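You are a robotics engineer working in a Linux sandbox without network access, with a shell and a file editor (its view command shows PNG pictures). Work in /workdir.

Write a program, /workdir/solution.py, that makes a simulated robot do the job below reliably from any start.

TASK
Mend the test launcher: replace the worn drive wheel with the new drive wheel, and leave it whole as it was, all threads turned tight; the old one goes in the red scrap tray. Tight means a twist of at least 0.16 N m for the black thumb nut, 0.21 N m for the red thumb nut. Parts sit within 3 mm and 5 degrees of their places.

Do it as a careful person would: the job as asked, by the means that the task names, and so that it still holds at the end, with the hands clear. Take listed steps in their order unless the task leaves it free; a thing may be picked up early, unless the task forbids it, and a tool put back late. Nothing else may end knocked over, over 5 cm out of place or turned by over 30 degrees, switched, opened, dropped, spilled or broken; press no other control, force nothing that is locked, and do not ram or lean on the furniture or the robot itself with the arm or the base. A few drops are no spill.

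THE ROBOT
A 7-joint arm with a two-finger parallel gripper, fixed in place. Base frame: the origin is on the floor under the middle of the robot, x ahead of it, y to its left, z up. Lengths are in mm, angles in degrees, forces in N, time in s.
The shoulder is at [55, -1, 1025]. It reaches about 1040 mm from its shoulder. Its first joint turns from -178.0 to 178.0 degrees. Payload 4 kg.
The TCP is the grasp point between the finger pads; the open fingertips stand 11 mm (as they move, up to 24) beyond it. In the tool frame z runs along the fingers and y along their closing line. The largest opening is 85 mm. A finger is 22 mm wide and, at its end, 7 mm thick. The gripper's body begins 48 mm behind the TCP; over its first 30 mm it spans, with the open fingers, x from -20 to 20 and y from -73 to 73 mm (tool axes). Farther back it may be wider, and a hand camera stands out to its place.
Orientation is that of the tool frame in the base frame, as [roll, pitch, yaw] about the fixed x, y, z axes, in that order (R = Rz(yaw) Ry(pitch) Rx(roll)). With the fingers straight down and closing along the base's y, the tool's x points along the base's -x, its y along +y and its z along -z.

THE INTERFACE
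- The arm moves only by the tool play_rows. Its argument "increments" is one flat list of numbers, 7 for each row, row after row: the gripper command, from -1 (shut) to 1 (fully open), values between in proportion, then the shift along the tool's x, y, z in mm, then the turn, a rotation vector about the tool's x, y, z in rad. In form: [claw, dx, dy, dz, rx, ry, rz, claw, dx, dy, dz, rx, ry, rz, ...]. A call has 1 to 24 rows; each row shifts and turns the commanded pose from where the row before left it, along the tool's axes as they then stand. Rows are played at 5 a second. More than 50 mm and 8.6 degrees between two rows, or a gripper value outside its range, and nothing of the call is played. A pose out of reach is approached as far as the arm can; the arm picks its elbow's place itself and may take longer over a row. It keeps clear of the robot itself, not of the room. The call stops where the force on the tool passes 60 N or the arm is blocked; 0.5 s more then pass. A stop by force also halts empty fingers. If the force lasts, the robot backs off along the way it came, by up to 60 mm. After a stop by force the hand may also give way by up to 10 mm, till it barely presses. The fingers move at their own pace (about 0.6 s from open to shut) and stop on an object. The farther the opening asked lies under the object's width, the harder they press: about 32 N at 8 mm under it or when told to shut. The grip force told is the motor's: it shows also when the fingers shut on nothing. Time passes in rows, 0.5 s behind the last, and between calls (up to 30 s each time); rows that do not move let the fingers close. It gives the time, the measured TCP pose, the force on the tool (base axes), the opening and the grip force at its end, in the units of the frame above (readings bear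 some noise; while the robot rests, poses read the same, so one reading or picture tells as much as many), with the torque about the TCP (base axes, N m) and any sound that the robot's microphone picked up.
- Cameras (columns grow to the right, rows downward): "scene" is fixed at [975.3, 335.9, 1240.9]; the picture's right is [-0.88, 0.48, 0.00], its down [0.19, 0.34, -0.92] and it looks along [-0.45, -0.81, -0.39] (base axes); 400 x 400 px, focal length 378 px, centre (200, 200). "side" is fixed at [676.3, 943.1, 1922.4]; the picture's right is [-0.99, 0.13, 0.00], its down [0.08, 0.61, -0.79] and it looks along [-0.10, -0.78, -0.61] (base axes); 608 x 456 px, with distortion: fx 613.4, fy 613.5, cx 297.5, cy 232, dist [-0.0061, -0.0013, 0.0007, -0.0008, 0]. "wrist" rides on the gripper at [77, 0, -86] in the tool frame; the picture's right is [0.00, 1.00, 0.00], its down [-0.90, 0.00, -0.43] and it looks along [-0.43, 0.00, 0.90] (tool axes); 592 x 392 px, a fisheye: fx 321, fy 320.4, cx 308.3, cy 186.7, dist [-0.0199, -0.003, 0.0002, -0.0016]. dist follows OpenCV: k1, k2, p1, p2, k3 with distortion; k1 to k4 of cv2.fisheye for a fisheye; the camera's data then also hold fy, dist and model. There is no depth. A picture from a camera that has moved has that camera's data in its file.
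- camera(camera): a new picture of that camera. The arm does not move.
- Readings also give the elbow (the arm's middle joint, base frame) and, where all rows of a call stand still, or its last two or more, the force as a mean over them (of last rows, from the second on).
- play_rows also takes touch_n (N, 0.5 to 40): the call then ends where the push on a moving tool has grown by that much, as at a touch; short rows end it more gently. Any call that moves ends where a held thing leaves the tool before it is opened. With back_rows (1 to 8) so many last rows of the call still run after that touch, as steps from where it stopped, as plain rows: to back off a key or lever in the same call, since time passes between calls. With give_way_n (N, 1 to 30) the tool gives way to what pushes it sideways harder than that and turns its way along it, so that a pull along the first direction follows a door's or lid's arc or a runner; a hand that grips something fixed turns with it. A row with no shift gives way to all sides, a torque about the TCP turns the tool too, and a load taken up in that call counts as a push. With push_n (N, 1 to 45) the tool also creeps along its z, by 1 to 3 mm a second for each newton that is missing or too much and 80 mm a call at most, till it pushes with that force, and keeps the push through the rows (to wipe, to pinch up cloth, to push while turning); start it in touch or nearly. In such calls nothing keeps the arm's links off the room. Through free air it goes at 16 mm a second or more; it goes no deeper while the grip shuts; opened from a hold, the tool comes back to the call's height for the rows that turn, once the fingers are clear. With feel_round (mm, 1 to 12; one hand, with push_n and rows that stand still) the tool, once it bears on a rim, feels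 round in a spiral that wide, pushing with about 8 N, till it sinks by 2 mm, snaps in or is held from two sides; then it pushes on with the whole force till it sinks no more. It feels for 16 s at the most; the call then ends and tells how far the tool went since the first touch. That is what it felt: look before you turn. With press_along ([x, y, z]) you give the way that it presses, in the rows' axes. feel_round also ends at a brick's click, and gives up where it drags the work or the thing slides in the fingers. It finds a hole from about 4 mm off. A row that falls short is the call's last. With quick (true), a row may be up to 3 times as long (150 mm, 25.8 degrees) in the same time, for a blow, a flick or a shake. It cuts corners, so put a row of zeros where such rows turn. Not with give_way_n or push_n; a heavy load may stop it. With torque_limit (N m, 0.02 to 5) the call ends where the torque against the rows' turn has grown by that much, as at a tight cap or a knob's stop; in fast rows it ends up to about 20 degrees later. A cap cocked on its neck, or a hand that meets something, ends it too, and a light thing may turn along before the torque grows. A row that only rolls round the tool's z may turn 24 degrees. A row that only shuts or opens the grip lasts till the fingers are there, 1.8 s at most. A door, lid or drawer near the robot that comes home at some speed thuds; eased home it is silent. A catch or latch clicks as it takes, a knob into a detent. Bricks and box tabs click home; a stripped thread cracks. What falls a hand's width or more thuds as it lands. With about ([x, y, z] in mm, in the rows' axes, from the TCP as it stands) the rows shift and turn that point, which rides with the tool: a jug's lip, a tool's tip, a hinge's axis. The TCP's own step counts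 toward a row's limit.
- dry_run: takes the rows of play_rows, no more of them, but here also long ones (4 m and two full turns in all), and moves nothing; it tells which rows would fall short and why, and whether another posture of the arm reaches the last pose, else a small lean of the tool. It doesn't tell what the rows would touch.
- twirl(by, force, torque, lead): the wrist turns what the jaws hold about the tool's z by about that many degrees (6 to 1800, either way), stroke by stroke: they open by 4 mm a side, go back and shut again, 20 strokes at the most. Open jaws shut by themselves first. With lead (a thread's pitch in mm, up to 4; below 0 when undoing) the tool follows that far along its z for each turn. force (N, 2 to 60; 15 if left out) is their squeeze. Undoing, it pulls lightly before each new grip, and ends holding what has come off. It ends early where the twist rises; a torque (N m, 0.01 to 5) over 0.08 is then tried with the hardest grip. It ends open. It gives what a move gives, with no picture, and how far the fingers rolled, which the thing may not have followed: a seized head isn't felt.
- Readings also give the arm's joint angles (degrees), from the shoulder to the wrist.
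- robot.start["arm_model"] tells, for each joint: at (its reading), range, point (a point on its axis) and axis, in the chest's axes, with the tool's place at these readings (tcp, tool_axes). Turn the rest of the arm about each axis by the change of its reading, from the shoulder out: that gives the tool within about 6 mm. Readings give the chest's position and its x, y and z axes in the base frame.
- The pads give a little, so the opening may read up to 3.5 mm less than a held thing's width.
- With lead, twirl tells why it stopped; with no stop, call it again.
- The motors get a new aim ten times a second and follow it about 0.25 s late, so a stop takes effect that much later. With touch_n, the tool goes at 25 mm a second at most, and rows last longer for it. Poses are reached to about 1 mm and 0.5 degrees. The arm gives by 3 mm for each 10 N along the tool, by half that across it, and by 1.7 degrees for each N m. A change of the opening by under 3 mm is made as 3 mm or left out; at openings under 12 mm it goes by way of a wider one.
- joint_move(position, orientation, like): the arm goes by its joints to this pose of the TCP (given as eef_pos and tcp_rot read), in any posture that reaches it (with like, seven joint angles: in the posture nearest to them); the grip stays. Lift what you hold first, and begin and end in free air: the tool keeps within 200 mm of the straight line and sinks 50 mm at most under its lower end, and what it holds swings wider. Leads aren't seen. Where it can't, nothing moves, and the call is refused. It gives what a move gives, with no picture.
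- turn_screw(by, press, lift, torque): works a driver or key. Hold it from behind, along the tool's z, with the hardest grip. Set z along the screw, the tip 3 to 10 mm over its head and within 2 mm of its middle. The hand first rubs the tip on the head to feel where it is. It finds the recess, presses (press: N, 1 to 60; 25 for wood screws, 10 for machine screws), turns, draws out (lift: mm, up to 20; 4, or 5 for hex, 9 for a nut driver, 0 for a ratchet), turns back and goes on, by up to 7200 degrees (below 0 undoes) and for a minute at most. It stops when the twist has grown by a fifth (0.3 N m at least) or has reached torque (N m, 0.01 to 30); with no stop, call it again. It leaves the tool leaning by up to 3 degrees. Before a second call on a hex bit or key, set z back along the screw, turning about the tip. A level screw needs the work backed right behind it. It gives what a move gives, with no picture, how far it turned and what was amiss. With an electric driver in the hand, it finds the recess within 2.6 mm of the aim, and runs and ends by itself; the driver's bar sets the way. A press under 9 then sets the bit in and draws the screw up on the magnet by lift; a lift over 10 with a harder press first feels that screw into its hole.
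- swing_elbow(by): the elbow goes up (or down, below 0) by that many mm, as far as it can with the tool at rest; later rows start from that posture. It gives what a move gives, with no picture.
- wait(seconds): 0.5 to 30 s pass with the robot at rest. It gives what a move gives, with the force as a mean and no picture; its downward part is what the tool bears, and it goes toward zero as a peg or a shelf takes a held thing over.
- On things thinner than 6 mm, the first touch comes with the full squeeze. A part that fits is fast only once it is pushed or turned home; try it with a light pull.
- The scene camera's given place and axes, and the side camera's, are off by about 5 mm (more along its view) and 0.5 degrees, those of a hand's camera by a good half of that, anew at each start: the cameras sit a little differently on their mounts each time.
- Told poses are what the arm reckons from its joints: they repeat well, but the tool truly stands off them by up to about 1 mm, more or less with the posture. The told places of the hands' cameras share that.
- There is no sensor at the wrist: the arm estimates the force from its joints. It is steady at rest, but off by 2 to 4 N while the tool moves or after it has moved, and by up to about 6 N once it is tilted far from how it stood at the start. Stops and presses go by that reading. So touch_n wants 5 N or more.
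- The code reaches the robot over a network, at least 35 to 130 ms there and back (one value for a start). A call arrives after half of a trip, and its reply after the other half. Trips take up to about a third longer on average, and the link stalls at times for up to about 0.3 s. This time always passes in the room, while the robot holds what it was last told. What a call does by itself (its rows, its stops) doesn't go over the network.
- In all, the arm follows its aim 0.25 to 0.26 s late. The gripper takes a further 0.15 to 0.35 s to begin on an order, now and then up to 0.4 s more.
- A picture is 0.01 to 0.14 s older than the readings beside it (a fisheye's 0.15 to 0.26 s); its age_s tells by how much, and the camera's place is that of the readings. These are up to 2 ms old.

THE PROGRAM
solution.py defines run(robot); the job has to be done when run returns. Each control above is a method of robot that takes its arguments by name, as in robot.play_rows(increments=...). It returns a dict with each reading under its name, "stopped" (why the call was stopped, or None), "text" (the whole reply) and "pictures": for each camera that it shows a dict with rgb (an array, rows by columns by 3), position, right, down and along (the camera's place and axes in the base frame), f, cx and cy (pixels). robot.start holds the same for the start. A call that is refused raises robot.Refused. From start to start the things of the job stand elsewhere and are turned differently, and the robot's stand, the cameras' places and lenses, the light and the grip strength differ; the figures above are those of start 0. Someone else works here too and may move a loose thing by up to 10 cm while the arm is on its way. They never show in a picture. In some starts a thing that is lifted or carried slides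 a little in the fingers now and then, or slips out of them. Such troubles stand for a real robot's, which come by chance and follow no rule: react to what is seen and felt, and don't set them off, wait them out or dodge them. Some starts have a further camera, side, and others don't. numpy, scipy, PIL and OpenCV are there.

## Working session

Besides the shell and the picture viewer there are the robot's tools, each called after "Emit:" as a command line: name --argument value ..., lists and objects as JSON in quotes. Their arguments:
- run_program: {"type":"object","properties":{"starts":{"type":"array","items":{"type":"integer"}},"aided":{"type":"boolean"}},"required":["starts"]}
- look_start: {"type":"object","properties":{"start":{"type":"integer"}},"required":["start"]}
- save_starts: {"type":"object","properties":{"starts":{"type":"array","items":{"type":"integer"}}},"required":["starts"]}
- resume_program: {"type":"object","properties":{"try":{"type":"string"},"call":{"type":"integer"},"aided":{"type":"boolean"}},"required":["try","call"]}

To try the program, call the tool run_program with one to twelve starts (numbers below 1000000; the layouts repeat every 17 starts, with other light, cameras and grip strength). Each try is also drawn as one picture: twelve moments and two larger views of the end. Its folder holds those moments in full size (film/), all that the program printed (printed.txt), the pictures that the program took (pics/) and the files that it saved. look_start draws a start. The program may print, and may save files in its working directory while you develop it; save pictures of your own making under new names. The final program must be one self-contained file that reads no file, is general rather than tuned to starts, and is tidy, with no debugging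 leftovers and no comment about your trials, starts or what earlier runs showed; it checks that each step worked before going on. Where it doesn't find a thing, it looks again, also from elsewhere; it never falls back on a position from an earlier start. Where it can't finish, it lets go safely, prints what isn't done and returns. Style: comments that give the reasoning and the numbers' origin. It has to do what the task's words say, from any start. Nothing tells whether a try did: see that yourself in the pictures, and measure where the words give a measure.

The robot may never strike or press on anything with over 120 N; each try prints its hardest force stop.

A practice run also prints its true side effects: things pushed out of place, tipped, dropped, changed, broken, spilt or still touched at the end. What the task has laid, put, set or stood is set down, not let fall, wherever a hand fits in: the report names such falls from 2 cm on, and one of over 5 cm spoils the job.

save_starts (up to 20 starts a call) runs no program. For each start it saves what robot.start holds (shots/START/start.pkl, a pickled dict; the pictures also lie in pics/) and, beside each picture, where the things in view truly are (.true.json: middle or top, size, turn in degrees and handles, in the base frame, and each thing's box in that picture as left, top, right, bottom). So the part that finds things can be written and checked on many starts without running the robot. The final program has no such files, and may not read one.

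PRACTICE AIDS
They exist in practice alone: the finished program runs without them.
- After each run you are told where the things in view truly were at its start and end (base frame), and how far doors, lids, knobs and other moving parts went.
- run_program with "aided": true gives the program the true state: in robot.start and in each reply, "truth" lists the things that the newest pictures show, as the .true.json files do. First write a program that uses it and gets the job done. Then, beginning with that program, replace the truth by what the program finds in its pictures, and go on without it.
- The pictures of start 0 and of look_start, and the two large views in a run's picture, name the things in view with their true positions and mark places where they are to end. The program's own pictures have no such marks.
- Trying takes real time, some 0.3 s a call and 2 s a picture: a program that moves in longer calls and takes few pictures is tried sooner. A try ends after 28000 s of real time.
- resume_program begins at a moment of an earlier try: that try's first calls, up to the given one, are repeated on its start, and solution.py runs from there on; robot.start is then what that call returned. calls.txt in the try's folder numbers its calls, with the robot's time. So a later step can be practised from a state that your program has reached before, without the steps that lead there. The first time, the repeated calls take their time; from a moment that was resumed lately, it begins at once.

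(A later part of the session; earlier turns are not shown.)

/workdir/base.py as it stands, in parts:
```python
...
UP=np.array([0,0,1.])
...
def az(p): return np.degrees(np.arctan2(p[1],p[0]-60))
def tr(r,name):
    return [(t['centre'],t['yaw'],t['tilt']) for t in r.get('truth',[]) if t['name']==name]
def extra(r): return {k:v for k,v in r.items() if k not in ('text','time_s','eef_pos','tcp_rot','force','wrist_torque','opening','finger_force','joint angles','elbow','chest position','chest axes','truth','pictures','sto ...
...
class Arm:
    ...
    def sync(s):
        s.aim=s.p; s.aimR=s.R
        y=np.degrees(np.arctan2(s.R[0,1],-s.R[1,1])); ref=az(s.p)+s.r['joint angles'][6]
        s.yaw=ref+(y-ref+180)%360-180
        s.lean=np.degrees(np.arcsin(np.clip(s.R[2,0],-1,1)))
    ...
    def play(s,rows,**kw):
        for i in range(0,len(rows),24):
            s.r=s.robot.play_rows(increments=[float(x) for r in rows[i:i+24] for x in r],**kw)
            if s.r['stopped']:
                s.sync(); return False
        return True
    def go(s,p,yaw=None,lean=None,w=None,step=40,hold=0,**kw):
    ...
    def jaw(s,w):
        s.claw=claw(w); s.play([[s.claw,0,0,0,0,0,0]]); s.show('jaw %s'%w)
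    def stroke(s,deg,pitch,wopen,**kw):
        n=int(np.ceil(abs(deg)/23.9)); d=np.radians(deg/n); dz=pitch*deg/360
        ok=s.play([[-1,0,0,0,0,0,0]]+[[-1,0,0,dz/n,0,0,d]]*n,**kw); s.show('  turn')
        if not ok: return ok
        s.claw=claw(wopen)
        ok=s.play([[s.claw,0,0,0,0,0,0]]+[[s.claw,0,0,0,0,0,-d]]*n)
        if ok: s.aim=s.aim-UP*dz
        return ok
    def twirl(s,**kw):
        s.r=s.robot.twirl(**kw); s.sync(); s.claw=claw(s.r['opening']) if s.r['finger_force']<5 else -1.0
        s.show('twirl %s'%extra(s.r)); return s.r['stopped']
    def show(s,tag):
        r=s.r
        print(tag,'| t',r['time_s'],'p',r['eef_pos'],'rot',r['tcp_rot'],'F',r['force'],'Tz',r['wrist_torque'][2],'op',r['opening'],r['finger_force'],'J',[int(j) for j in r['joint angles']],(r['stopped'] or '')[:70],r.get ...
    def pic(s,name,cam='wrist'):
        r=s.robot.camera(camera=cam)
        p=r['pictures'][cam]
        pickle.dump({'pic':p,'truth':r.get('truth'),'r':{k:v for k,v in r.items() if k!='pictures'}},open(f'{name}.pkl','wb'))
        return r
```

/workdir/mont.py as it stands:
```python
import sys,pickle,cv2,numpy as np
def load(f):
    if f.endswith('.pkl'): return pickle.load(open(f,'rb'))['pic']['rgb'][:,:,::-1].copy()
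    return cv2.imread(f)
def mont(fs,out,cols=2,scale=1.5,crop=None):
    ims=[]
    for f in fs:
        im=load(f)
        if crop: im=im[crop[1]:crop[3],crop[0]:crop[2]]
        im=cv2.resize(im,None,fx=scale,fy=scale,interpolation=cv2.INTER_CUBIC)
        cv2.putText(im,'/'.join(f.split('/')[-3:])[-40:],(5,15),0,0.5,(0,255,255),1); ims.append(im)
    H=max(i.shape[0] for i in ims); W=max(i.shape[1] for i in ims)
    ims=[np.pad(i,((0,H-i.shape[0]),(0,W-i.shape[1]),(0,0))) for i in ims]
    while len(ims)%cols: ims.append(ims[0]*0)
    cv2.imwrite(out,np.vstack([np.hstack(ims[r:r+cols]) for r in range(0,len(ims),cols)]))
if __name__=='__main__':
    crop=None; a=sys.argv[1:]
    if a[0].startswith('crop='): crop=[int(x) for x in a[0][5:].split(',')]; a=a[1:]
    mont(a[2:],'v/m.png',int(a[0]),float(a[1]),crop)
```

Emit:
run_program --starts '[1]' --aided true

```text
start 1: the program ran to its end; ended at 426 s after 134 calls; force stops 0; side effects: none; picture: runs/006_start1/film.png
truly, at the start (base frame, mm): wheel guard middle [523.0, -382.0, 860.0], turned -135.0 degrees; drive wheel middle [552.0, -353.0, 814.0], turned -135.0 degrees; drive wheel middle [353.0, -525.0, 751.0], turned 78.0 degrees; black thumb nut middle [552.0, -353.0, 833.0], turned -135.0 degrees; red thumb nut middle [594.0, -311.0, 863.0], turned -135.0 degrees; black thumb nut middle [494.0, -411.0, 833.0], turned -135.0 degrees; red thumb nut middle [452.0, -453.0, 863.0], turned -135.0 degrees; worn drive wheel middle [494.0, -411.0, 814.0], turned -135.0 degrees; red scrap tray top [658.0, -177.0, 743.0], turned -135.0 degrees
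truly, at the end (base frame, mm): wheel guard middle [450.0, -308.0, 752.0], turned -135.0 degrees; drive wheel middle [552.0, -353.0, 814.0], turned -135.0 degrees; drive wheel middle [353.0, -525.0, 751.0], turned 78.0 degrees; black thumb nut middle [552.0, -353.0, 833.0], turned -135.0 degrees; red thumb nut middle [431.0, -573.0, 747.0], turned 83.0 degrees; black thumb nut middle [348.0, -652.0, 747.0], turned 116.0 degrees; red thumb nut middle [385.0, -619.0, 747.0], turned 106.0 degrees; worn drive wheel middle [659.0, -177.0, 755.0], turned -45.0 degrees; red scrap tray top [658.0, -177.0, 743.0], turned -135.0 degrees; leaflet middle [603.0, -578.0, 873.0], turned -126.0 degrees; scrap tray middle [658.0, -177.0, 755.0], turned -135.0 degrees
.0, 22.0], 'yaw': -135.0, 'tilt': 0, 'foot_top_z': [803.0, 825.0]}, {'name': 'drive wheel', 'centre': [353.0, -525.0, 751.0], 'size': [58.0, 58.0, 22.0], 'yaw': 78.0, 'tilt': 0, 'foot_top_z': [740.0, 762.0]}, {'name': 'black thumb nut', 'centre': [552.0, -353.0, 833.0], 'size': [30.0, 30.0, 15.0], 'yaw': -135.0, 'tilt': 0, 'foot_top_z': [825.0, 840.0]}, {'name': 'red thumb nut', 'centre': [431.0, -573.0, 747.0], 'size': [30.0, 30.0, 15.0], 'yaw': 83.0, 'tilt': 0, 'foot_top_z': [740.0, 755.0]}, {'name': 'black thumb nut', 'centre': [348.0, -652.0, 747.0], 'size': [30.0, 30.0, 15.0], 'yaw': 116.0, 'tilt': 0, 'foot_top_z': [740.0, 755.0]}, {'name': 'red thumb nut', 'centre': [385.0, -619.0, 747.0], 'size': [30.0, 30.0, 15.0], 'yaw': 106.0, 'tilt': 0, 'foot_top_z': [740.0, 755.0]}, {'name': 'worn drive wheel', 'centre': [659.0, -177.0, 755.0], 'size': [58.0, 58.0, 22.0], 'yaw': -45.0, 'tilt': 0, 'foot_top_z': [744.0, 766.0]}, {'name': 'red scrap tray', 'top': [658.0, -177.0, 743.0], 'size': [120.0, 90.0], 'yaw': -135.0}, {'name':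 'scrap tray', 'centre': [658.0, -177.0, 755.0], 'size': [130.0, 100.0, 30.0], 'yaw': -135.0, 'tilt': 0, 'foot_top_z': [740.0, 770.0]}, {'name': 'used cork', 'centre': [794.0, -27.0, 753.0], 'size': [26.0, 26.0, 23.0], 'yaw': 15.0, 'tilt': 82, 'foot_top_z': [738.0, 767.0]}, {'name': 'used frame', 'centre': [820.0, -20.0, 757.0], 'size': [39.0, 39.0, 40.0], 'yaw': 15.0, 'tilt': 82, 'foot_top_z': [734.0, 779.0]}, {'name': 'used frame', 'centre': [892.0, -117.0, 757.0], 'size': [39.0, 39.0, 40.0], 'yaw': -85.0, 'tilt': 82, 'foot_top_z': [734.0, 779.0]}, {'name': 'used cork', 'centre': [890.0, -91.0, 753.0], 'size': [26.0, 26.0, 23.0], 'yaw': -85.0, 'tilt': 82, 'foot_top_z': [738.0, 767.0]}, {'name': 'used frame', 'centre': [865.0, 65.0, 757.0], 'size': [39.0, 39.0, 40.0], 'yaw': -150.0, 'tilt': 82, 'foot_top_z': [734.0, 779.0]}, {'name': 'used cork', 'centre': [888.0, 78.0, 753.0], 'size': [26.0, 26.0, 23.0], 'yaw': -150.0, 'tilt': 82, 'foot_top_z': [738.0, 767.0]}]
go [ 658.1 -176.7  925. ] | t 422.1 p [657.9, -176.8, 924.8] rot [179.9, -0.2, -45.3] F [0.1, 0.9, -0.4] Tz -0.06 op 69.9 0.1 J [-14, 48, 5, 54, -3, 77, -26]  
go [ 494.3 -410.8  925. ] | t 425.3 p [494.9, -412.1, 924.1] rot [179.9, 0.2, -134.6] F [0.9, 0.0, 0.6] Tz 0.0 op 75.9 0.0 J [-31, 46, 25, 62, -19, 75, -79]  
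go [ 494.3 -410.8  875. ] | t 426.4 p [495.3, -411.2, 874.0] rot [179.9, 0.2, -134.5] F [2.5, -1.0, -0.5] Tz 0.02 op 75.9 0.0 J [-31, 48, 25, 66, -20, 68, -78]
```

```bash
cd /workdir; grep -v "^\[{" runs/006*/printed.txt | cut -c1-200 | sed -n '1,16p;40,200p'
```

```text
go [ 523.3 -381.8 1000. ] | t 4.2 p [523.1, -382.7, 1000.9] rot [-179.9, 0.1, -45.0] F [0.6, 0.3, 0.7] Tz 0.04 op 85.2 0.0 J [-38, 43, 3, 50, -2, 86, -4]  
go [ 594.  -311.1  927. ] | t 7.9 p [594.2, -311.4, 927.7] rot [179.9, -0.2, -150.2] F [0.9, 0.2, 1.4] Tz 0.02 op 46.5 0.0 J [-19, 49, 26, 55, -19, 79, -109]  
go [ 594.  -311.1  882. ] | t 9.3 p [593.9, -311.4, 881.8] rot [179.9, -0.1, -150.2] F [1.6, 1.0, 1.7] Tz 0.06 op 46.5 0.1 J [-19, 51, 25, 59, -20, 73, -108]  
  turn | t 14.2 p [593.9, -311.4, 882.8] rot [-180.0, 0.0, 89.6] F [0.9, 0.7, -0.6] Tz -0.01 op 28.8 37.9 J [-53, 64, -66, 58, 56, 85, 91]  
  turn | t 23.8 p [593.8, -310.5, 884.3] rot [179.9, -0.1, 90.0] F [-1.2, 4.4, -1.5] Tz 0.04 op 27.9 37.8 J [-50, 60, -56, 58, 46, 81, 95]  
  turn | t 33.0 p [593.6, -310.9, 883.9] rot [179.9, 0.0, 89.6] F [-1.8, 2.9, -2.3] Tz 0.07 op 29.7 37.7 J [-50, 59, -54, 58, 45, 80, 95]  
  turn | t 42.4 p [593.7, -311.5, 886.3] rot [-179.9, 0.0, 89.8] F [1.4, 2.3, -0.2] Tz 0.04 op 29.7 37.9 J [-51, 62, -61, 57, 51, 83, 93]  
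  turn | t 51.7 p [593.7, -311.4, 886.8] rot [-179.9, -0.1, 89.8] F [1.0, 2.2, -3.2] Tz -0.03 op 27.9 37.2 J [-51, 61, -58, 57, 48, 82, 94]  
  turn | t 61.1 p [593.9, -311.6, 888.5] rot [-179.9, 0.0, 89.9] F [0.1, 2.8, -1.1] Tz 0.05 op 29.7 37.8 J [-51, 62, -61, 57, 51, 84, 93]  
  turn | t 70.2 p [593.8, -311.6, 889.5] rot [-179.8, 0.2, 89.9] F [1.0, -1.0, -1.6] Tz -0.09 op 29.7 38.0 J [-50, 60, -56, 57, 47, 82, 95]  
  turn | t 79.5 p [593.9, -311.2, 890.3] rot [-179.8, 0.0, 89.6] F [0.0, 0.1, -2.0] Tz 0.03 op 27.9 37.7 J [-50, 59, -54, 57, 45, 81, 95]  
[([594.0, -311.0, 870.0], -22.0, 0), ([452.0, -453.0, 863.0], -135.0, 0)]
twirl {'fingers rolled': -290.0, 'strokes': 2} | t 96.3 p [593.7, -311.8, 896.7] rot [179.9, 0.2, 139.7] F [1.6, -0.7, -0.6] Tz -0.07 op 29.7 37.5 J [-34, 49, -9, 58, 7, 72, 165] it has come off its t
[([594.0, -312.0, 876.0], -92.0, 0), ([452.0, -453.0, 863.0], -135.0, 0)]
go [ 593.7 -311.8  926.7] | t 97.5 p [593.7, -311.5, 927.0] rot [179.9, 0.2, 139.7] F [0.2, 1.9, -0.2] Tz -0.17 op 29.7 37.4 J [-34, 48, -10, 55, 7, 77, 165]  
go [ 593.7 -311.8  925. ] | t 98.2 p [593.6, -311.8, 924.5] rot [-180.0, 0.1, 139.7] F [-0.1, 0.9, 1.1] Tz -0.08 op 29.7 37.6 J [-34, 48, -10, 55, 7, 76, 165]  
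go [ 381.8 -622.3  756. ] | t 215.7 p [383.2, -622.2, 768.3] rot [-179.9, -0.1, -44.8] F [-0.2, -0.2, 1.7] Tz -0.02 op 27.6 38.1 J [-59, 71, 11, 34, -11, 74, 21] stopped in row 8: the force on the too
jaw 46 | t 217.0 p [382.4, -621.5, 768.1] rot [-179.9, -0.1, -44.8] F [0.4, -0.4, 1.1] Tz 0.09 op 45.9 0.1 J [-59, 70, 11, 35, -11, 74, 21]  
go [ 383.2 -622.2  803.3] | t 218.1 p [382.2, -622.2, 803.7] rot [-179.9, -0.1, -44.8] F [0.2, 0.1, -1.0] Tz -0.06 op 45.9 0.1 J [-59, 68, 11, 33, -11, 78, 21]  
go [ 383.2 -622.2  925. ] | t 219.7 p [382.5, -621.5, 925.2] rot [-179.9, -0.1, -44.8] F [0.4, -0.9, -0.7] Tz 0.06 op 45.9 0.1 J [-61, 67, 11, 13, -11, 99, 19]  
go [ 523.3 -381.8  925. ] | t 223.1 p [523.2, -381.8, 924.9] rot [-179.9, 0.0, -135.0] F [0.9, -2.3, -1.3] Tz -0.03 op 39.9 0.1 J [-26, 46, 28, 61, -21, 76, -82]  
go [ 523.3 -381.8  883. ] | t 224.5 p [523.3, -381.8, 882.6] rot [-180.0, 0.0, -134.9] F [1.3, -1.5, -0.4] Tz -0.02 op 39.9 0.0 J [-26, 48, 28, 65, -22, 70, -81]  
jaw 0 | t 225.8 p [523.3, -381.7, 882.5] rot [-180.0, 0.0, -134.9] F [1.2, -1.3, -0.3] Tz -0.03 op 14.1 38.3 J [-26, 48, 28, 65, -22, 70, -81]  
go [ 523.3 -381.8  925. ] | t 228.4 p [522.9, -381.9, 924.4] rot [-180.0, 0.0, -134.9] F [2.1, 0.0, -2.8] Tz -0.03 op 14.1 37.8 J [-26, 46, 28, 61, -21, 76, -82]  
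go [ 523.3 -381.8  925. ] | t 229.2 p [523.1, -381.7, 925.2] rot [-180.0, 0.0, -134.9] F [2.1, 0.5, -3.3] Tz -0.08 op 14.1 37.6 J [-26, 46, 28, 61, -21, 76, -82]  
go [ 449.  -307.6  925. ] | t 231.1 p [449.7, -308.1, 925.1] rot [-180.0, 0.0, -134.9] F [0.6, -2.9, -1.0] Tz -0.02 op 14.1 37.3 J [-19, 33, 30, 87, -17, 63, -81]  
go [ 449.  -307.6  787. ] | t 232.7 p [448.9, -307.8, 786.3] rot [180.0, 0.1, -135.0] F [1.0, -0.6, -0.3] Tz -0.02 op 14.1 37.7 J [-22, 44, 25, 96, -25, 44, -75]  
go [ 449.  -307.6  765. ] | t 235.1 p [449.7, -308.1, 774.3] rot [180.0, 0.0, -135.0] F [0.9, 0.7, 1.8] Tz 0.03 op 14.1 37.9 J [-23, 46, 24, 96, -26, 43, -74] stopped in row 9: the force on the tool c
jaw 36 | t 237.2 p [449.1, -307.0, 774.4] rot [180.0, 0.0, -135.0] F [0.7, 0.1, 0.0] Tz -0.01 op 36.0 0.0 J [-23, 46, 24, 96, -26, 43, -74]  
go [ 449.7 -308.1  809.3] | t 238.1 p [449.4, -307.3, 810.1] rot [-179.9, 0.0, -135.0] F [0.1, 1.2, -1.0] Tz -0.11 op 36.0 0.0 J [-21, 42, 26, 95, -24, 47, -76]  
go [ 449.7 -308.1  925. ] | t 239.5 p [449.2, -306.8, 925.8] rot [-179.9, 0.1, -134.9] F [0.5, -1.1, 0.1] Tz -0.11 op 36.0 0.0 J [-19, 33, 31, 88, -18, 63, -80]  
go [ 523.3 -381.8  930. ] | t 242.6 p [522.4, -381.7, 930.1] rot [179.9, 0.3, -45.2] F [-0.4, 0.4, 0.8] Tz -0.06 op 85.2 0.1 J [-35, 45, 8, 60, -6, 75, -1]  
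go [ 452.5 -452.6  910. ] | t 244.0 p [451.2, -451.9, 909.4] rot [180.0, 0.2, -45.3] F [3.7, 1.4, 0.3] Tz -0.14 op 85.2 0.0 J [-45, 45, 8, 63, -6, 71, 7]  
go [ 494.3 -410.8  896. ] | t 248.0 p [493.4, -410.3, 895.3] rot [-179.9, 0.1, -163.7] F [0.9, -1.2, 0.1] Tz 0.1 op 46.5 0.2 J [-27, 48, 35, 65, -27, 73, -102]  
go [ 494.3 -410.8  851. ] | t 249.4 p [493.3, -409.6, 850.4] rot [-180.0, 0.2, -163.6] F [0.7, -1.6, -0.3] Tz -0.06 op 46.5 0.1 J [-27, 51, 34, 69, -29, 67, -101]  
  turn | t 254.1 p [494.3, -410.0, 851.2] rot [179.9, 0.1, 76.6] F [3.4, -2.1, -1.7] Tz 0.07 op 27.6 37.3 J [-66, 60, -56, 66, 48, 75, 90]  
  turn | t 263.2 p [494.1, -410.7, 851.8] rot [179.9, 0.0, 76.5] F [3.8, -2.1, -1.9] Tz -0.05 op 29.7 37.4 J [-67, 61, -57, 66, 50, 76, 90]  
  turn | t 272.5 p [494.1, -410.4, 852.9] rot [179.8, 0.1, 76.7] F [3.4, -1.0, -2.1] Tz -0.01 op 29.7 38.2 J [-68, 63, -63, 66, 54, 78, 88]  
  turn | t 281.6 p [494.2, -410.4, 853.6] rot [179.9, 0.1, 76.5] F [2.1, -1.4, -4.6] Tz -0.12 op 27.6 38.1 J [-67, 62, -61, 66, 52, 77, 89]  
  turn | t 291.0 p [494.3, -410.4, 855.5] rot [179.8, 0.2, 76.4] F [3.4, -0.9, -2.0] Tz -0.15 op 29.7 37.8 J [-68, 63, -62, 66, 54, 78, 88]  
[([552.0, -353.0, 833.0], -135.0, 0), ([494.0, -411.0, 837.0], -21.0, 0)]
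twirl {'fingers rolled': -720.0, 'strokes': 5} | t 358.4 p [494.8, -410.9, 859.1] rot [-179.5, 0.6, 16.2] F [2.1, 0.9, -0.9] Tz -0.03 op 44.4 0.2 J [-41, 48, 4, 66, -3, 65, 62]  
twirl {'fingers rolled': -300.0, 'strokes': 3} | t 383.0 p [494.1, -411.4, 864.9] rot [-179.3, -0.7, 136.2] F [1.2, 0.9, 0.2] Tz -0.15 op 29.1 38.2 J [-55, 51, -26, 65, 22, 69, 165] it has come off it
[([552.0, -353.0, 833.0], -135.0, 0), ([494.0, -411.0, 845.0], -78.0, 1)]
go [ 494.1 -411.4  894.9] | t 384.1 p [494.0, -411.0, 895.9] rot [-180.0, -0.7, 136.2] F [-0.3, 1.5, -1.2] Tz -0.02 op 29.1 38.2 J [-55, 49, -27, 62, 21, 72, 166]  
go [ 494.1 -411.4  925. ] | t 384.9 p [494.6, -411.4, 925.1] rot [179.9, -0.7, 136.3] F [2.0, -0.2, -0.2] Tz 0.04 op 29.1 38.0 J [-55, 48, -27, 59, 20, 77, 167]  
go [ 332.3 -671.8  925. ] | t 391.6 p [346.2, -648.8, 924.5] rot [179.5, -0.7, -30.3] F [1.2, -0.8, 0.2] Tz -0.09 op 29.1 37.4 J [-66, 72, 4, 1, -4, 104, 36]  
go [ 332.3 -671.8  778. ] | t 393.4 p [347.2, -650.2, 776.6] rot [179.6, -0.6, -30.3] F [-0.2, -0.9, 1.1] Tz -0.12 op 29.1 38.3 J [-65, 71, 3, 30, -3, 76, 37]  
go [ 332.3 -671.8  756. ] | t 395.8 p [347.5, -650.8, 767.7] rot [179.6, -0.6, -30.3] F [-0.4, 0.1, -0.3] Tz 0.07 op 29.1 38.1 J [-65, 72, 3, 30, -3, 75, 37] stopped in row 9: the force on the tool ch
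jaw 46 | t 396.9 p [347.5, -650.8, 767.7] rot [179.6, -0.6, -30.3] F [-0.1, -0.1, -0.6] Tz 0.08 op 46.5 0.2 J [-65, 72, 3, 30, -3, 75, 37]  
go [ 347.5 -650.8  802.7] | t 398.0 p [347.1, -650.2, 802.8] rot [-179.8, -0.8, -30.3] F [1.0, -2.0, -0.4] Tz -0.07 op 46.5 0.0 J [-65, 70, 3, 28, -3, 80, 37]  
go [ 347.5 -650.8  925. ] | t 400.1 p [346.7, -648.5, 924.6] rot [179.8, -0.8, -30.3] F [2.1, 0.3, -0.5] Tz -0.02 op 46.5 0.0 J [-66, 72, 5, 2, -5, 104, 36]  
go [ 494.3 -410.8  925. ] | t 403.7 p [493.8, -409.7, 924.9] rot [-179.9, -0.1, -135.2] F [1.5, -1.2, 0.1] Tz -0.04 op 76.5 0.0 J [-32, 45, 24, 62, -17, 74, -80]  
go [ 494.3 -410.8  875. ] | t 404.9 p [493.7, -410.2, 874.8] rot [-179.9, -0.1, -135.1] F [1.2, -1.4, -1.9] Tz 0.0 op 76.5 0.1 J [-32, 48, 23, 67, -19, 68, -79]  
go [ 494.3 -410.8  828. ] | t 406.5 p [493.7, -409.9, 827.4] rot [-179.9, -0.1, -135.1] F [0.3, -0.1, 2.1] Tz 0.13 op 76.5 0.1 J [-32, 51, 23, 70, -20, 62, -78]  
jaw 0 | t 408.1 p [494.1, -410.5, 827.9] rot [-179.5, 0.0, -135.1] F [2.5, -1.8, 2.0] Tz 0.06 op 57.9 37.9 J [-32, 51, 23, 70, -20, 61, -78]  
go [ 494.3 -410.8  870. ] | t 410.9 p [493.8, -410.0, 870.0] rot [-179.7, 0.0, -135.1] F [-0.1, -0.6, -2.5] Tz -0.15 op 57.9 38.2 J [-31, 48, 24, 67, -19, 67, -79]  
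go [ 494.3 -410.8  925. ] | t 411.9 p [493.4, -410.0, 924.7] rot [-179.8, -0.1, -135.1] F [1.1, 0.2, -3.7] Tz -0.06 op 57.9 37.9 J [-31, 45, 25, 63, -18, 74, -80]  
go [ 658. -177.  925.] | t 414.8 p [657.9, -176.2, 924.9] rot [179.8, -0.2, -45.1] F [1.9, -0.9, -1.8] Tz -0.07 op 57.9 37.4 J [-14, 48, 4, 54, -3, 77, -26]  
go [ 658. -177.  780.] | t 416.4 p [657.9, -176.2, 780.0] rot [179.8, -0.1, -45.3] F [1.5, 0.4, -1.1] Tz -0.13 op 57.9 37.3 J [-14, 57, 4, 64, -4, 58, -26]  
go [ 658. -177.  758.] | t 418.6 p [658.1, -176.7, 769.2] rot [179.9, -0.2, -45.3] F [-0.2, -0.7, 1.1] Tz -0.03 op 57.9 37.7 J [-14, 58, 4, 64, -4, 57, -26] stopped in row 8: the force on the tool cha
jaw 70 | t 419.8 p [658.1, -176.6, 769.3] rot [179.9, -0.2, -45.3] F [0.2, -0.4, 0.7] Tz -0.07 op 69.9 0.0 J [-14, 58, 4, 64, -4, 57, -26]  
go [ 658.1 -176.7  804.2] | t 420.7 p [657.7, -176.5, 804.1] rot [179.9, -0.2, -45.3] F [1.9, 0.2, -0.5] Tz -0.02 op 69.9 0.0 J [-14, 55, 4, 63, -4, 61, -26]  
go [ 658.1 -176.7  925. ] | t 422.1 p [657.9, -176.8, 924.8] rot [179.9, -0.2, -45.3] F [0.1, 0.9, -0.4] Tz -0.06 op 69.9 0.1 J [-14, 48, 5, 54, -3, 77, -26]  
go [ 494.3 -410.8  925. ] | t 425.3 p [494.9, -412.1, 924.1] rot [179.9, 0.2, -134.6] F [0.9, 0.0, 0.6] Tz 0.0 op 75.9 0.0 J [-31, 46, 25, 62, -19, 75, -79]  
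go [ 494.3 -410.8  875. ] | t 426.4 p [495.3, -411.2, 874.0] rot [179.9, 0.2, -134.5] F [2.5, -1.0, -0.5] Tz 0.02 op 75.9 0.0 J [-31, 48, 25, 66, -20, 68, -78]  
```

```bash
cd /workdir; python3 mont.py 3 1.1 runs/006_start1/{red1_held,red1_parked,guard_pre,guard_grip,guard_up,guard_parked,open1,black1_pre,black1_held,black1_parked,worn_up,shaft}.pkl
```

```text
(no output)
```

View /workdir/v/m.png

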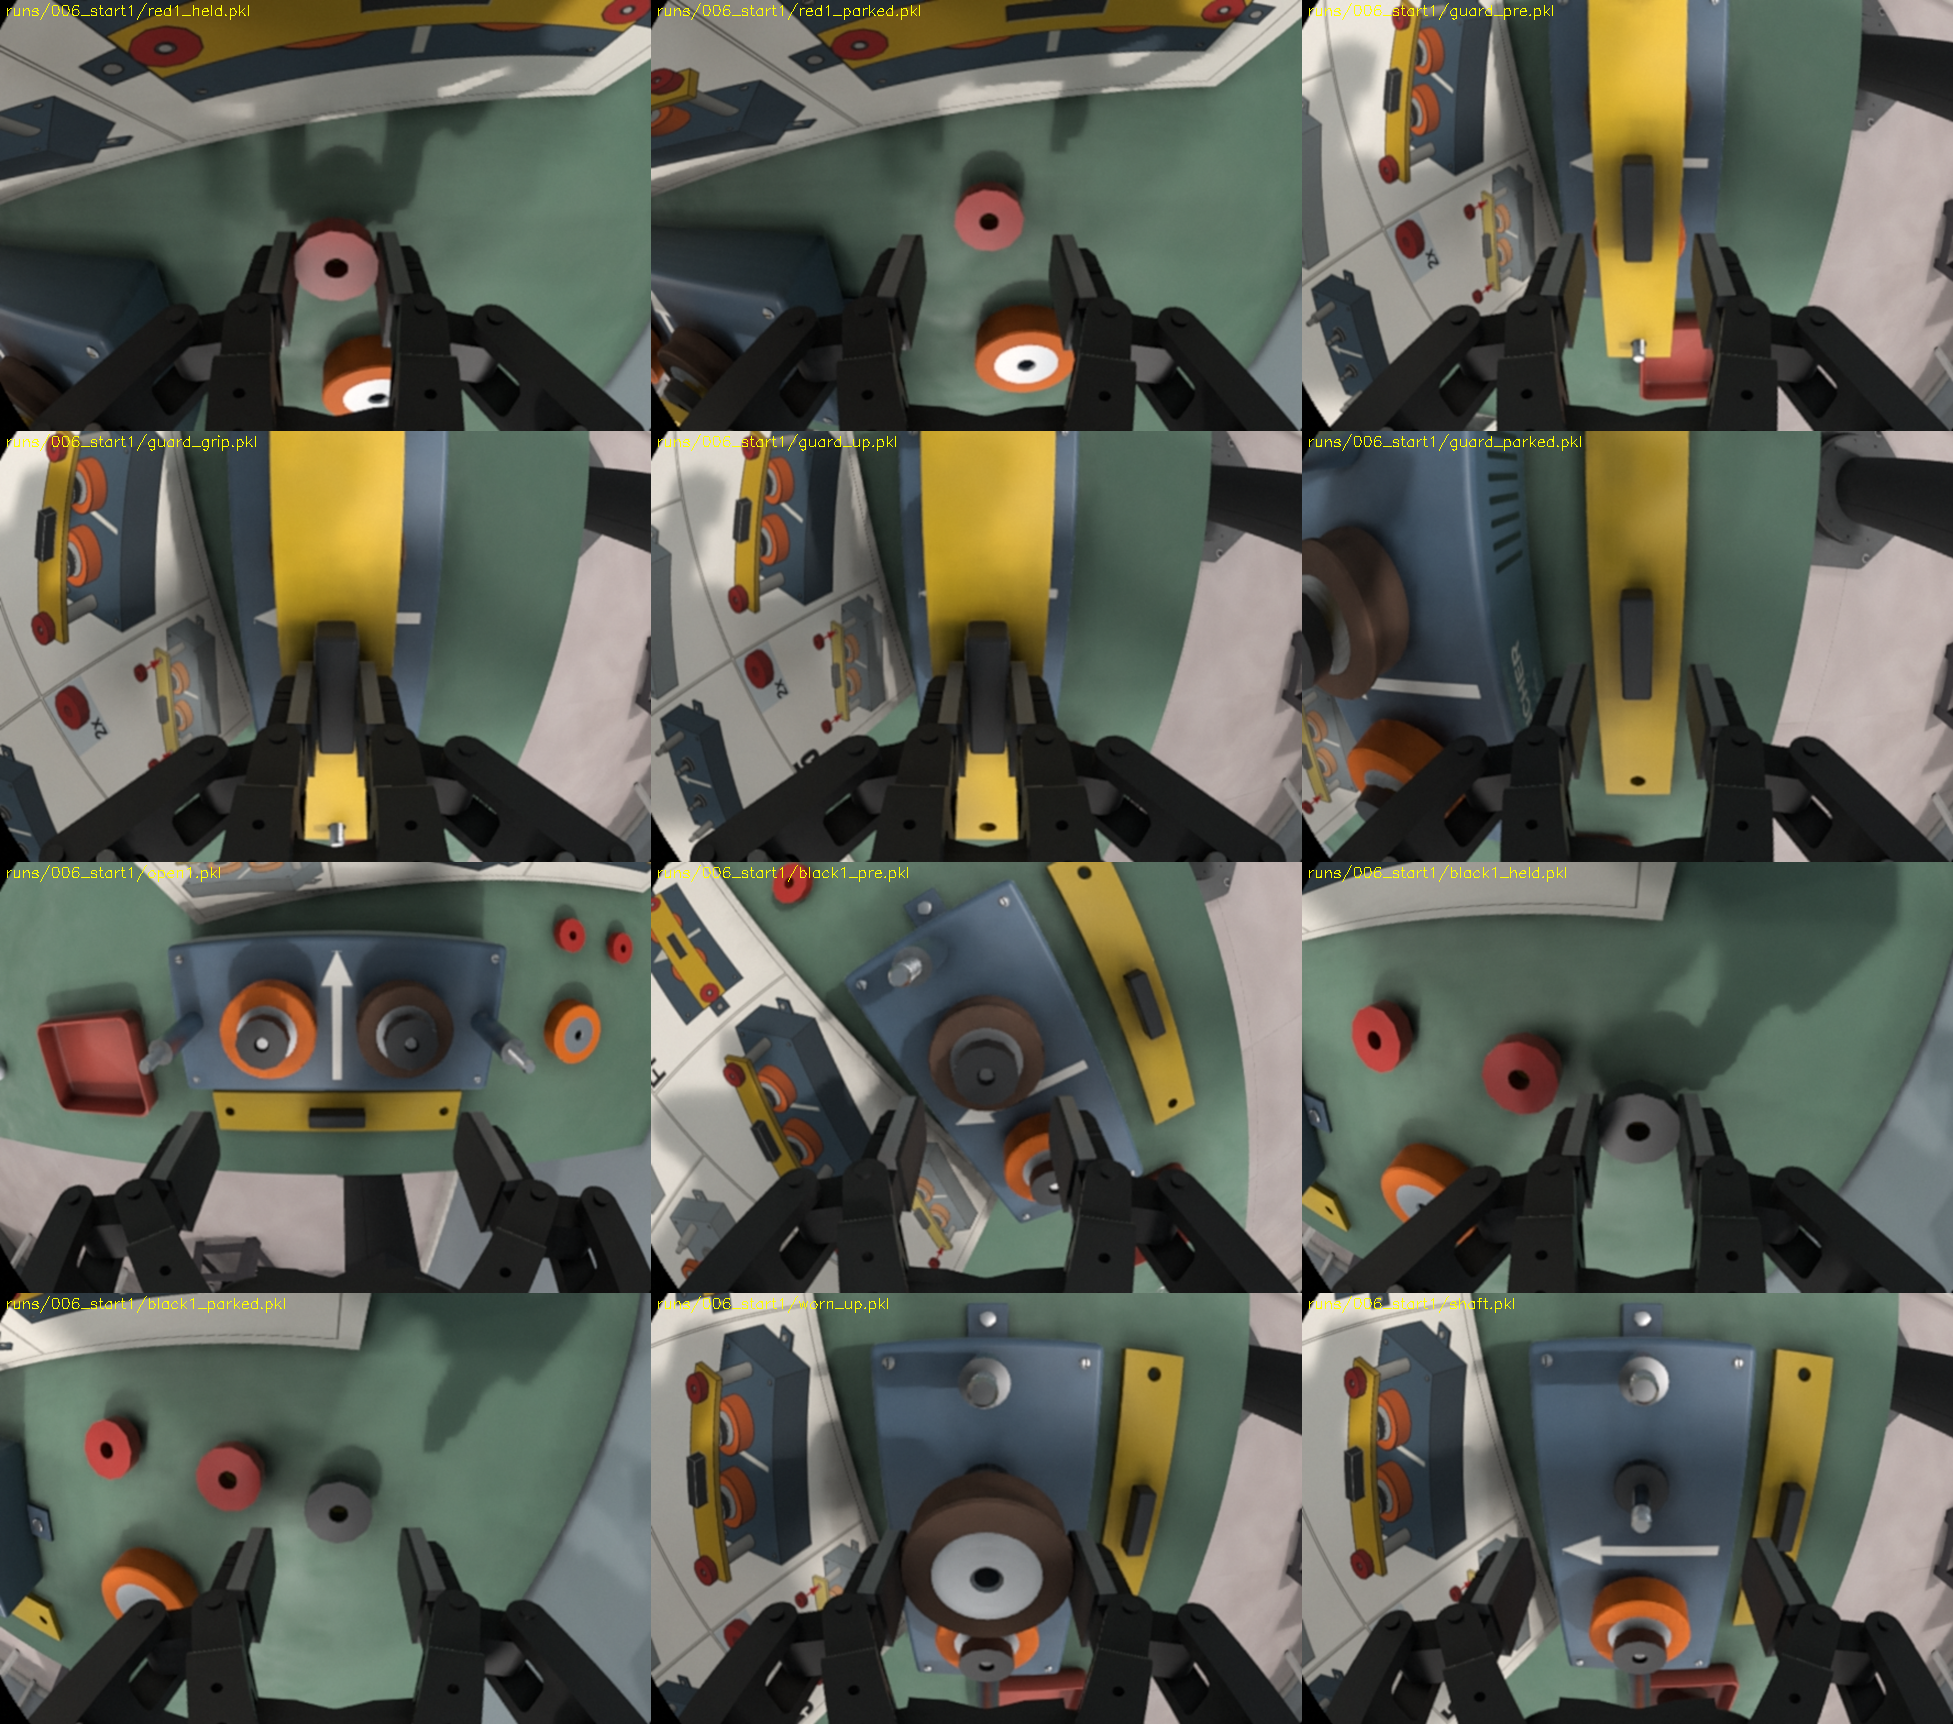

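```bash
cd /workdir; tail -1 runs/006_start1/calls.txt; cat base.py > solution.py; cat >> solution.py <<'E'
import sys
def run(robot):
    sys.stdout=open('log.txt','w')
    a=Arm(robot)
    c=np.array([523.26,-381.84,0]); u=np.array([1,1,0])/2**.5; v=np.array([1,-1,0])/2**.5
    def L(x,y,z): return c+u*x+v*y+UP*z
    def settle(p):
        for k in range(4):
            e=p-a.p
            if np.abs(e[:2]).max()<0.35: break
            a.go(a.aim+0.7*e); a.aim=np.array(p,float)
    def pick(q,w,yaw):
        a.go([*a.aim[:2],925]); a.go([*q[:2],900],yaw,0,w=w); a.go(q+UP*30); a.go(q,step=15); settle(q); a.jaw(0); a.go([*q[:2],900],step=20)
    def trial(p,zhi,zlo,name,offs,yaw):
        a.go([*a.aim[:2],925]); a.go([*p[:2],925],yaw)
        for off in offs:
            q=p+np.array(off); q[2]=zhi
            a.go(q); settle(q); a.pic(name+'_over'); print('# offset',off,np.round(a.p-q,1), tr(a.r,name))
            a.go([*a.aim[:2],zlo],step=2,touch_n=8); print('# RESULT',off,a.p[2],a.r['force'], tr(a.pic(name+'_in'),name))
            if off[0]>=3:
                a.play([[-1,0,0,0,0,0,0]]*3,push_n=8,feel_round=5); a.sync(); a.show('feel'); print('# FEEL',extra(a.r), tr(a.pic(name+'_in'),name))
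            if off is not offs[-1]: a.go([*a.aim[:2],zhi],step=10)
    offs=[(3,0,0),(2,0,0),(0,-1.3,0),(0,0,0)]
    pick(np.array([353,-525,765.]),76,-135)
    trial(L(-41,0,0),872,820,'drive wheel',offs,-135)
    a.jaw(72); a.go(a.aim+UP*40); a.pic('wheel_on')
    pick(np.array([348,-652,766.]),46,-60)
    trial(L(-41,0,0),874,850,'black thumb nut',offs,-160)
    a.jaw(44); print('#',tr(a.pic('black_on'),'black thumb nut'))
    p=L(-41,0,860); a.go(p)
    for k in range(8):
        a.stroke(-240 if 0 else 0.001,0,42) if 0 else None
    a.go(p,az(p)+120)
    for k in range(8):
        a.stroke(240,1.25,42,torque_limit=0.2); print('#',tr(robot.camera(camera='wrist'),'black thumb nut'))
    for k in range(5):
        s=a.twirl(by=900,force=30,torque=0.25,lead=1.25);  print('#',extra(a.r),s,tr(robot.camera(camera='wrist'),'black thumb nut'))
        if s: break
    a.go(a.aim+UP*40)
    pick(np.array([449.6,-307.6,775.]),36,-135)
    trial(L(0,0,0),912,875,'wheel guard',offs,-135)
    a.jaw(36); a.go(a.aim+UP*40); a.pic('guard_on')
    pick(np.array([431,-573,766.]),46,-60)
    trial(L(-100,0,0),905,880,'red thumb nut',offs,-60)
    a.jaw(44); print('#',tr(a.pic('red_on'),'red thumb nut'))
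    sys.stdout.flush()
E
```

```text
134 426.4 s camera
```

Emit:
resume_program --try "006_start1" --call 134 --aided true

```text
start 1: the program ran to its end; ended at 763 s after 211 calls; force stops 0; side effects: none; picture: runs/007_start1/film.png
truly, at the start (base frame, mm): wheel guard middle [523.0, -382.0, 860.0], turned -135.0 degrees; drive wheel middle [552.0, -353.0, 814.0], turned -135.0 degrees; drive wheel middle [353.0, -525.0, 751.0], turned 78.0 degrees; black thumb nut middle [552.0, -353.0, 833.0], turned -135.0 degrees; red thumb nut middle [594.0, -311.0, 863.0], turned -135.0 degrees; black thumb nut middle [494.0, -411.0, 833.0], turned -135.0 degrees; red thumb nut middle [452.0, -453.0, 863.0], turned -135.0 degrees; worn drive wheel middle [494.0, -411.0, 814.0], turned -135.0 degrees; red scrap tray top [658.0, -177.0, 743.0], turned -135.0 degrees
truly, at the end (base frame, mm): wheel guard middle [523.0, -382.0, 860.0], turned -135.0 degrees; drive wheel middle [552.0, -353.0, 814.0], turned -135.0 degrees; drive wheel middle [494.0, -411.0, 814.0], turned 78.0 degrees; black thumb nut middle [552.0, -353.0, 833.0], turned -135.0 degrees; red thumb nut middle [452.0, -453.0, 871.0], turned 85.0 degrees; black thumb nut middle [494.0, -411.0, 833.0], turned -129.0 degrees; red thumb nut middle [387.0, -618.0, 747.0], turned 107.0 degrees; worn drive wheel middle [659.0, -177.0, 755.0], turned -45.0 degrees; red scrap tray top [658.0, -177.0, 743.0], turned -135.0 degrees; leaflet middle [603.0, -578.0, 873.0], turned -126.0 degrees; scrap tray middle [658.0, -177.0, 755.0], turned -135.0 degrees
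```

```bash
cd /workdir; grep -E "^#|turn" runs/007*/log.txt | cut -c1-330 | sed 's/(\[552.0, -353.0, 8[13][43].0\], -135.0, 0), //'
```

```text
# offset (3, 0, 0) [ 0.3 -0.1 -0.1] [([497.0, -411.0, 858.0], 78.0, 0)]
# RESULT (3, 0, 0) 862.3 [-0.2, -0.2, 1.4] [([498.0, -411.0, 848.0], 78.0, 0)]
# FEEL {'the tool went since the first touch': [-3.4, -0.3, -34.4], 'stopped in row 3': 'it sank and bears again, or is held from two sides; the commanded pose is now the measured one'} [([494.0, -411.0, 814.0], 78.0, 0)]
# offset (2, 0, 0) [-1.  -0.4  0.1] [([495.0, -412.0, 858.0], 78.0, 0)]
# RESULT (2, 0, 0) 860.4 [0.8, -0.9, -0.6] [([495.0, -411.0, 847.0], 78.0, 0)]
# offset (0, -1.3, 0) [-0.1  0.3  0.8] [([494.0, -412.0, 859.0], 78.0, 0)]
# RESULT (0, -1.3, 0) 860.5 [0.5, 0.7, 0.6] [([494.0, -412.0, 847.0], 78.0, 0)]
# offset (0, 0, 0) [ 0.1 -0.1  0.7] [([494.0, -411.0, 859.0], 78.0, 0)]
# RESULT (0, 0, 0) 827.9 [0.7, -1.9, 2.0] [([494.0, -411.0, 814.0], 78.0, 0)]
# offset (3, 0, 0) [-0.2  0.5 -0.4] [([498.0, -410.0, 856.0], 16.0, 3)]
# RESULT (3, 0, 0) 862.0 [0.1, 0.8, 1.6] [([498.0, -410.0, 845.0], 16.0, 3)]
# FEEL {'the tool went since the first touch': [-4.1, -0.8, -4.5], 'stopped in row 3': 'it sank and bears again, or is held from two sides; the commanded pose is now the measured one'} [([494.0, -411.0, 840.0], 16.0, 0)]
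# offset (2, 0, 0) [ 0.4  0.1 -0.1] [([497.0, -411.0, 857.0], 16.0, 0)]
# RESULT (2, 0, 0) 862.0 [1.0, 1.0, 0.5] [([497.0, -410.0, 845.0], 16.0, 0)]
# offset (0, -1.3, 0) [-0.3  0.   0.1] [([495.0, -412.0, 857.0], 16.0, 1)]
# RESULT (0, -1.3, 0) 860.8 [0.6, -0.6, -0.1] [([495.0, -411.0, 844.0], 16.0, 1)]
# offset (0, 0, 0) [ 1.1  0.6 -0.3] [([496.0, -410.0, 857.0], 16.0, 0)]
# RESULT (0, 0, 0) 862.2 [0.9, 0.0, 1.8] [([496.0, -410.0, 845.0], 15.0, 0)]
# [([499.0, -409.0, 844.0], 16.0, 17)]
  turn | t 546.5 p [494.7, -410.9, 857.3] rot [-179.8, 0.0, -163.7] F [2.2, -1.5, 1.2] Tz 0.05 op 27.6 37.6 J [-15, 62, 69, 69, -56, 82, -86]  
# [([494.0, -411.0, 840.0], 128.0, 0)]
  turn | t 558.1 p [494.6, -410.7, 858.4] rot [-179.8, 0.0, -163.4] F [3.3, -1.3, 1.9] Tz -0.03 op 29.7 37.3 J [-17, 58, 60, 69, -49, 78, -89]  
# [([494.0, -411.0, 839.0], -111.0, 0)]
  turn | t 566.0 p [494.2, -410.9, 857.6] rot [179.9, 0.1, 13.5] F [0.3, -0.7, -1.7] Tz -0.11 op 29.7 37.5 J [-51, 49, -17, 67, 15, 65, 47] stopped in row 5: the torque grew by the amount asked; the commanded p 
# [([494.0, -411.0, 839.0], -175.0, 0)]
  turn | t 573.1 p [494.3, -411.0, 856.9] rot [179.9, 0.2, 133.7] F [-0.2, -3.2, 1.0] Tz -0.05 op 29.7 37.7 J [-14, 64, 72, 69, -59, 84, -147]  
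# [([494.0, -411.0, 838.0], -55.0, 0)]
  turn | t 582.8 p [494.4, -411.1, 855.9] rot [179.9, 0.2, 133.4] F [0.1, 0.2, -0.3] Tz -0.13 op 27.6 38.1 J [-13, 66, 77, 69, -63, 87, -146]  
# [([494.0, -411.0, 837.0], 65.0, 0)]
  turn | t 593.9 p [494.5, -410.8, 854.4] rot [-179.9, 0.3, 133.7] F [2.3, -3.9, 0.6] Tz -0.02 op 29.7 38.0 J [-13, 65, 75, 69, -62, 85, -147]  
# [([494.0, -411.0, 837.0], -175.0, 0)]
  turn | t 602.9 p [494.4, -410.7, 853.7] rot [-179.9, 0.3, 133.5] F [-0.1, -0.7, 2.0] Tz -0.07 op 29.7 37.5 J [-13, 65, 75, 69, -62, 85, -147]  
# [([494.0, -411.0, 836.0], -56.0, 0)]
  turn | t 615.7 p [494.5, -411.1, 852.2] rot [179.8, 0.2, 133.6] F [4.4, -1.7, 0.6] Tz -0.04 op 27.6 38.0 J [-13, 67, 77, 69, -64, 87, -146]  
# [([494.0, -411.0, 835.0], 65.0, 0)]
# {'fingers rolled': 573.0, 'strokes': 5} the twist at the wrist rose to the torque asked for [([494.0, -411.0, 833.0], -129.0, 0)]
# offset (3, 0, 0) [0.3 0.  0.1] [([527.0, -382.0, 889.0], -135.0, 0)]
# RESULT (3, 0, 0) 904.2 [1.1, 0.5, -1.1] [([526.0, -382.0, 881.0], -135.0, 0)]
# FEEL {'the tool went since the first touch': [-3.2, -0.2, -21.0], 'stopped in row 3': 'it sank and bears again, or is held from two sides; the commanded pose is now the measured one'} [([523.0, -382.0, 860.0], -135.0, 0)]
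# offset (2, 0, 0) [-0.4  0.1 -0.8] [([525.0, -382.0, 888.0], -135.0, 0)]
# RESULT (2, 0, 0) 903.7 [0.9, 1.2, 1.3] [([525.0, -382.0, 881.0], -135.0, 0)]
# offset (0, -1.3, 0) [ 0.1 -0.1 -0.2] [([524.0, -383.0, 889.0], -135.0, 0)]
# RESULT (0, -1.3, 0) 883.1 [-0.1, 0.0, 0.4] [([523.0, -383.0, 860.0], -135.0, 0)]
# offset (0, 0, 0) [-0.7  0.  -0.4] [([523.0, -382.0, 889.0], -135.0, 1)]
# RESULT (0, 0, 0) 883.1 [0.2, -0.5, 2.4] [([523.0, -382.0, 860.0], -135.0, 1)]
# offset (3, 0, 0) [ 0.1 -0.3 -0.3] [([456.0, -453.0, 887.0], 83.0, 0), ([387.0, -618.0, 747.0], 107.0, 0)]
# RESULT (3, 0, 0) 894.3 [-1.1, 0.1, 2.0] [([455.0, -453.0, 877.0], 83.0, 0), ([387.0, -618.0, 747.0], 107.0, 0)]
# FEEL {'the tool went since the first touch': [-2.8, 1.0, -5.8], 'stopped in row 3': 'it sank and bears again, or is held from two sides; the commanded pose is now the measured one'} [([452.0, -453.0, 871.0], 84.0, 0), ([387.0, -618.0, 747.0], 107.0, 0)]
# offset (2, 0, 0) [ 0.2 -0.  -0.5] [([455.0, -453.0, 887.0], 84.0, 1), ([387.0, -618.0, 747.0], 107.0, 0)]
# RESULT (2, 0, 0) 894.0 [0.8, 1.0, 2.4] [([455.0, -453.0, 877.0], 84.0, 1), ([387.0, -618.0, 747.0], 107.0, 0)]
# offset (0, -1.3, 0) [-0.5  0.3 -0.5] [([452.0, -454.0, 887.0], 84.0, 0), ([387.0, -618.0, 747.0], 107.0, 0)]
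# RESULT (0, -1.3, 0) 893.2 [0.9, 1.3, 0.9] [([452.0, -454.0, 876.0], 84.0, 0), ([387.0, -618.0, 747.0], 107.0, 0)]
# offset (0, 0, 0) [ 0.2 -0.2  0.4] [([453.0, -453.0, 888.0], 84.0, 0), ([387.0, -618.0, 747.0], 107.0, 0)]
# RESULT (0, 0, 0) 888.4 [1.4, -0.1, 2.4] [([452.0, -453.0, 871.0], 85.0, 0), ([387.0, -618.0, 747.0], 107.0, 0)]
# [([452.0, -453.0, 871.0], 85.0, 0), ([387.0, -618.0, 747.0], 107.0, 0)]
```

```bash
cd /workdir; ls
cat base.py > solution.py; cat >> solution.py <<'E'
import sys
def run(robot):
    sys.stdout=open('log.txt','w')
    a=Arm(robot); T=robot.start['truth']
    c=np.array([t for t in T if t['name']=='wheel guard'][0]['centre']); c[2]=0
    u=np.array([1,1,0])/2**.5; v=np.array([1,-1,0])/2**.5
    def L(x,y,z): return c+u*x+v*y+UP*z
    a.go(L(0,-30,1050),-45,25,hold=1); a.pic('s0')
    a.go(L(170,-30,1030),-45,25,hold=1); a.pic('s1')
    a.go(L(-170,-30,1030),-45,25,hold=1); a.pic('s2')
    for i,x in enumerate((-100,100)):
        ys=(-135,-45,45) if i==0 else (45,-45,-135)
        for k,y in enumerate(ys):
            a.go(L(x,0,915),y,0,hold=1); a.pic(f'c{i}{k}')
    a.go(L(0,0,960),-45,0,hold=1); a.pic('top')
    sys.stdout.flush()
E
```

```text
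base.py
ls_starts.py
mont.py
pics
runs
shots
solution.py
start0
v
```

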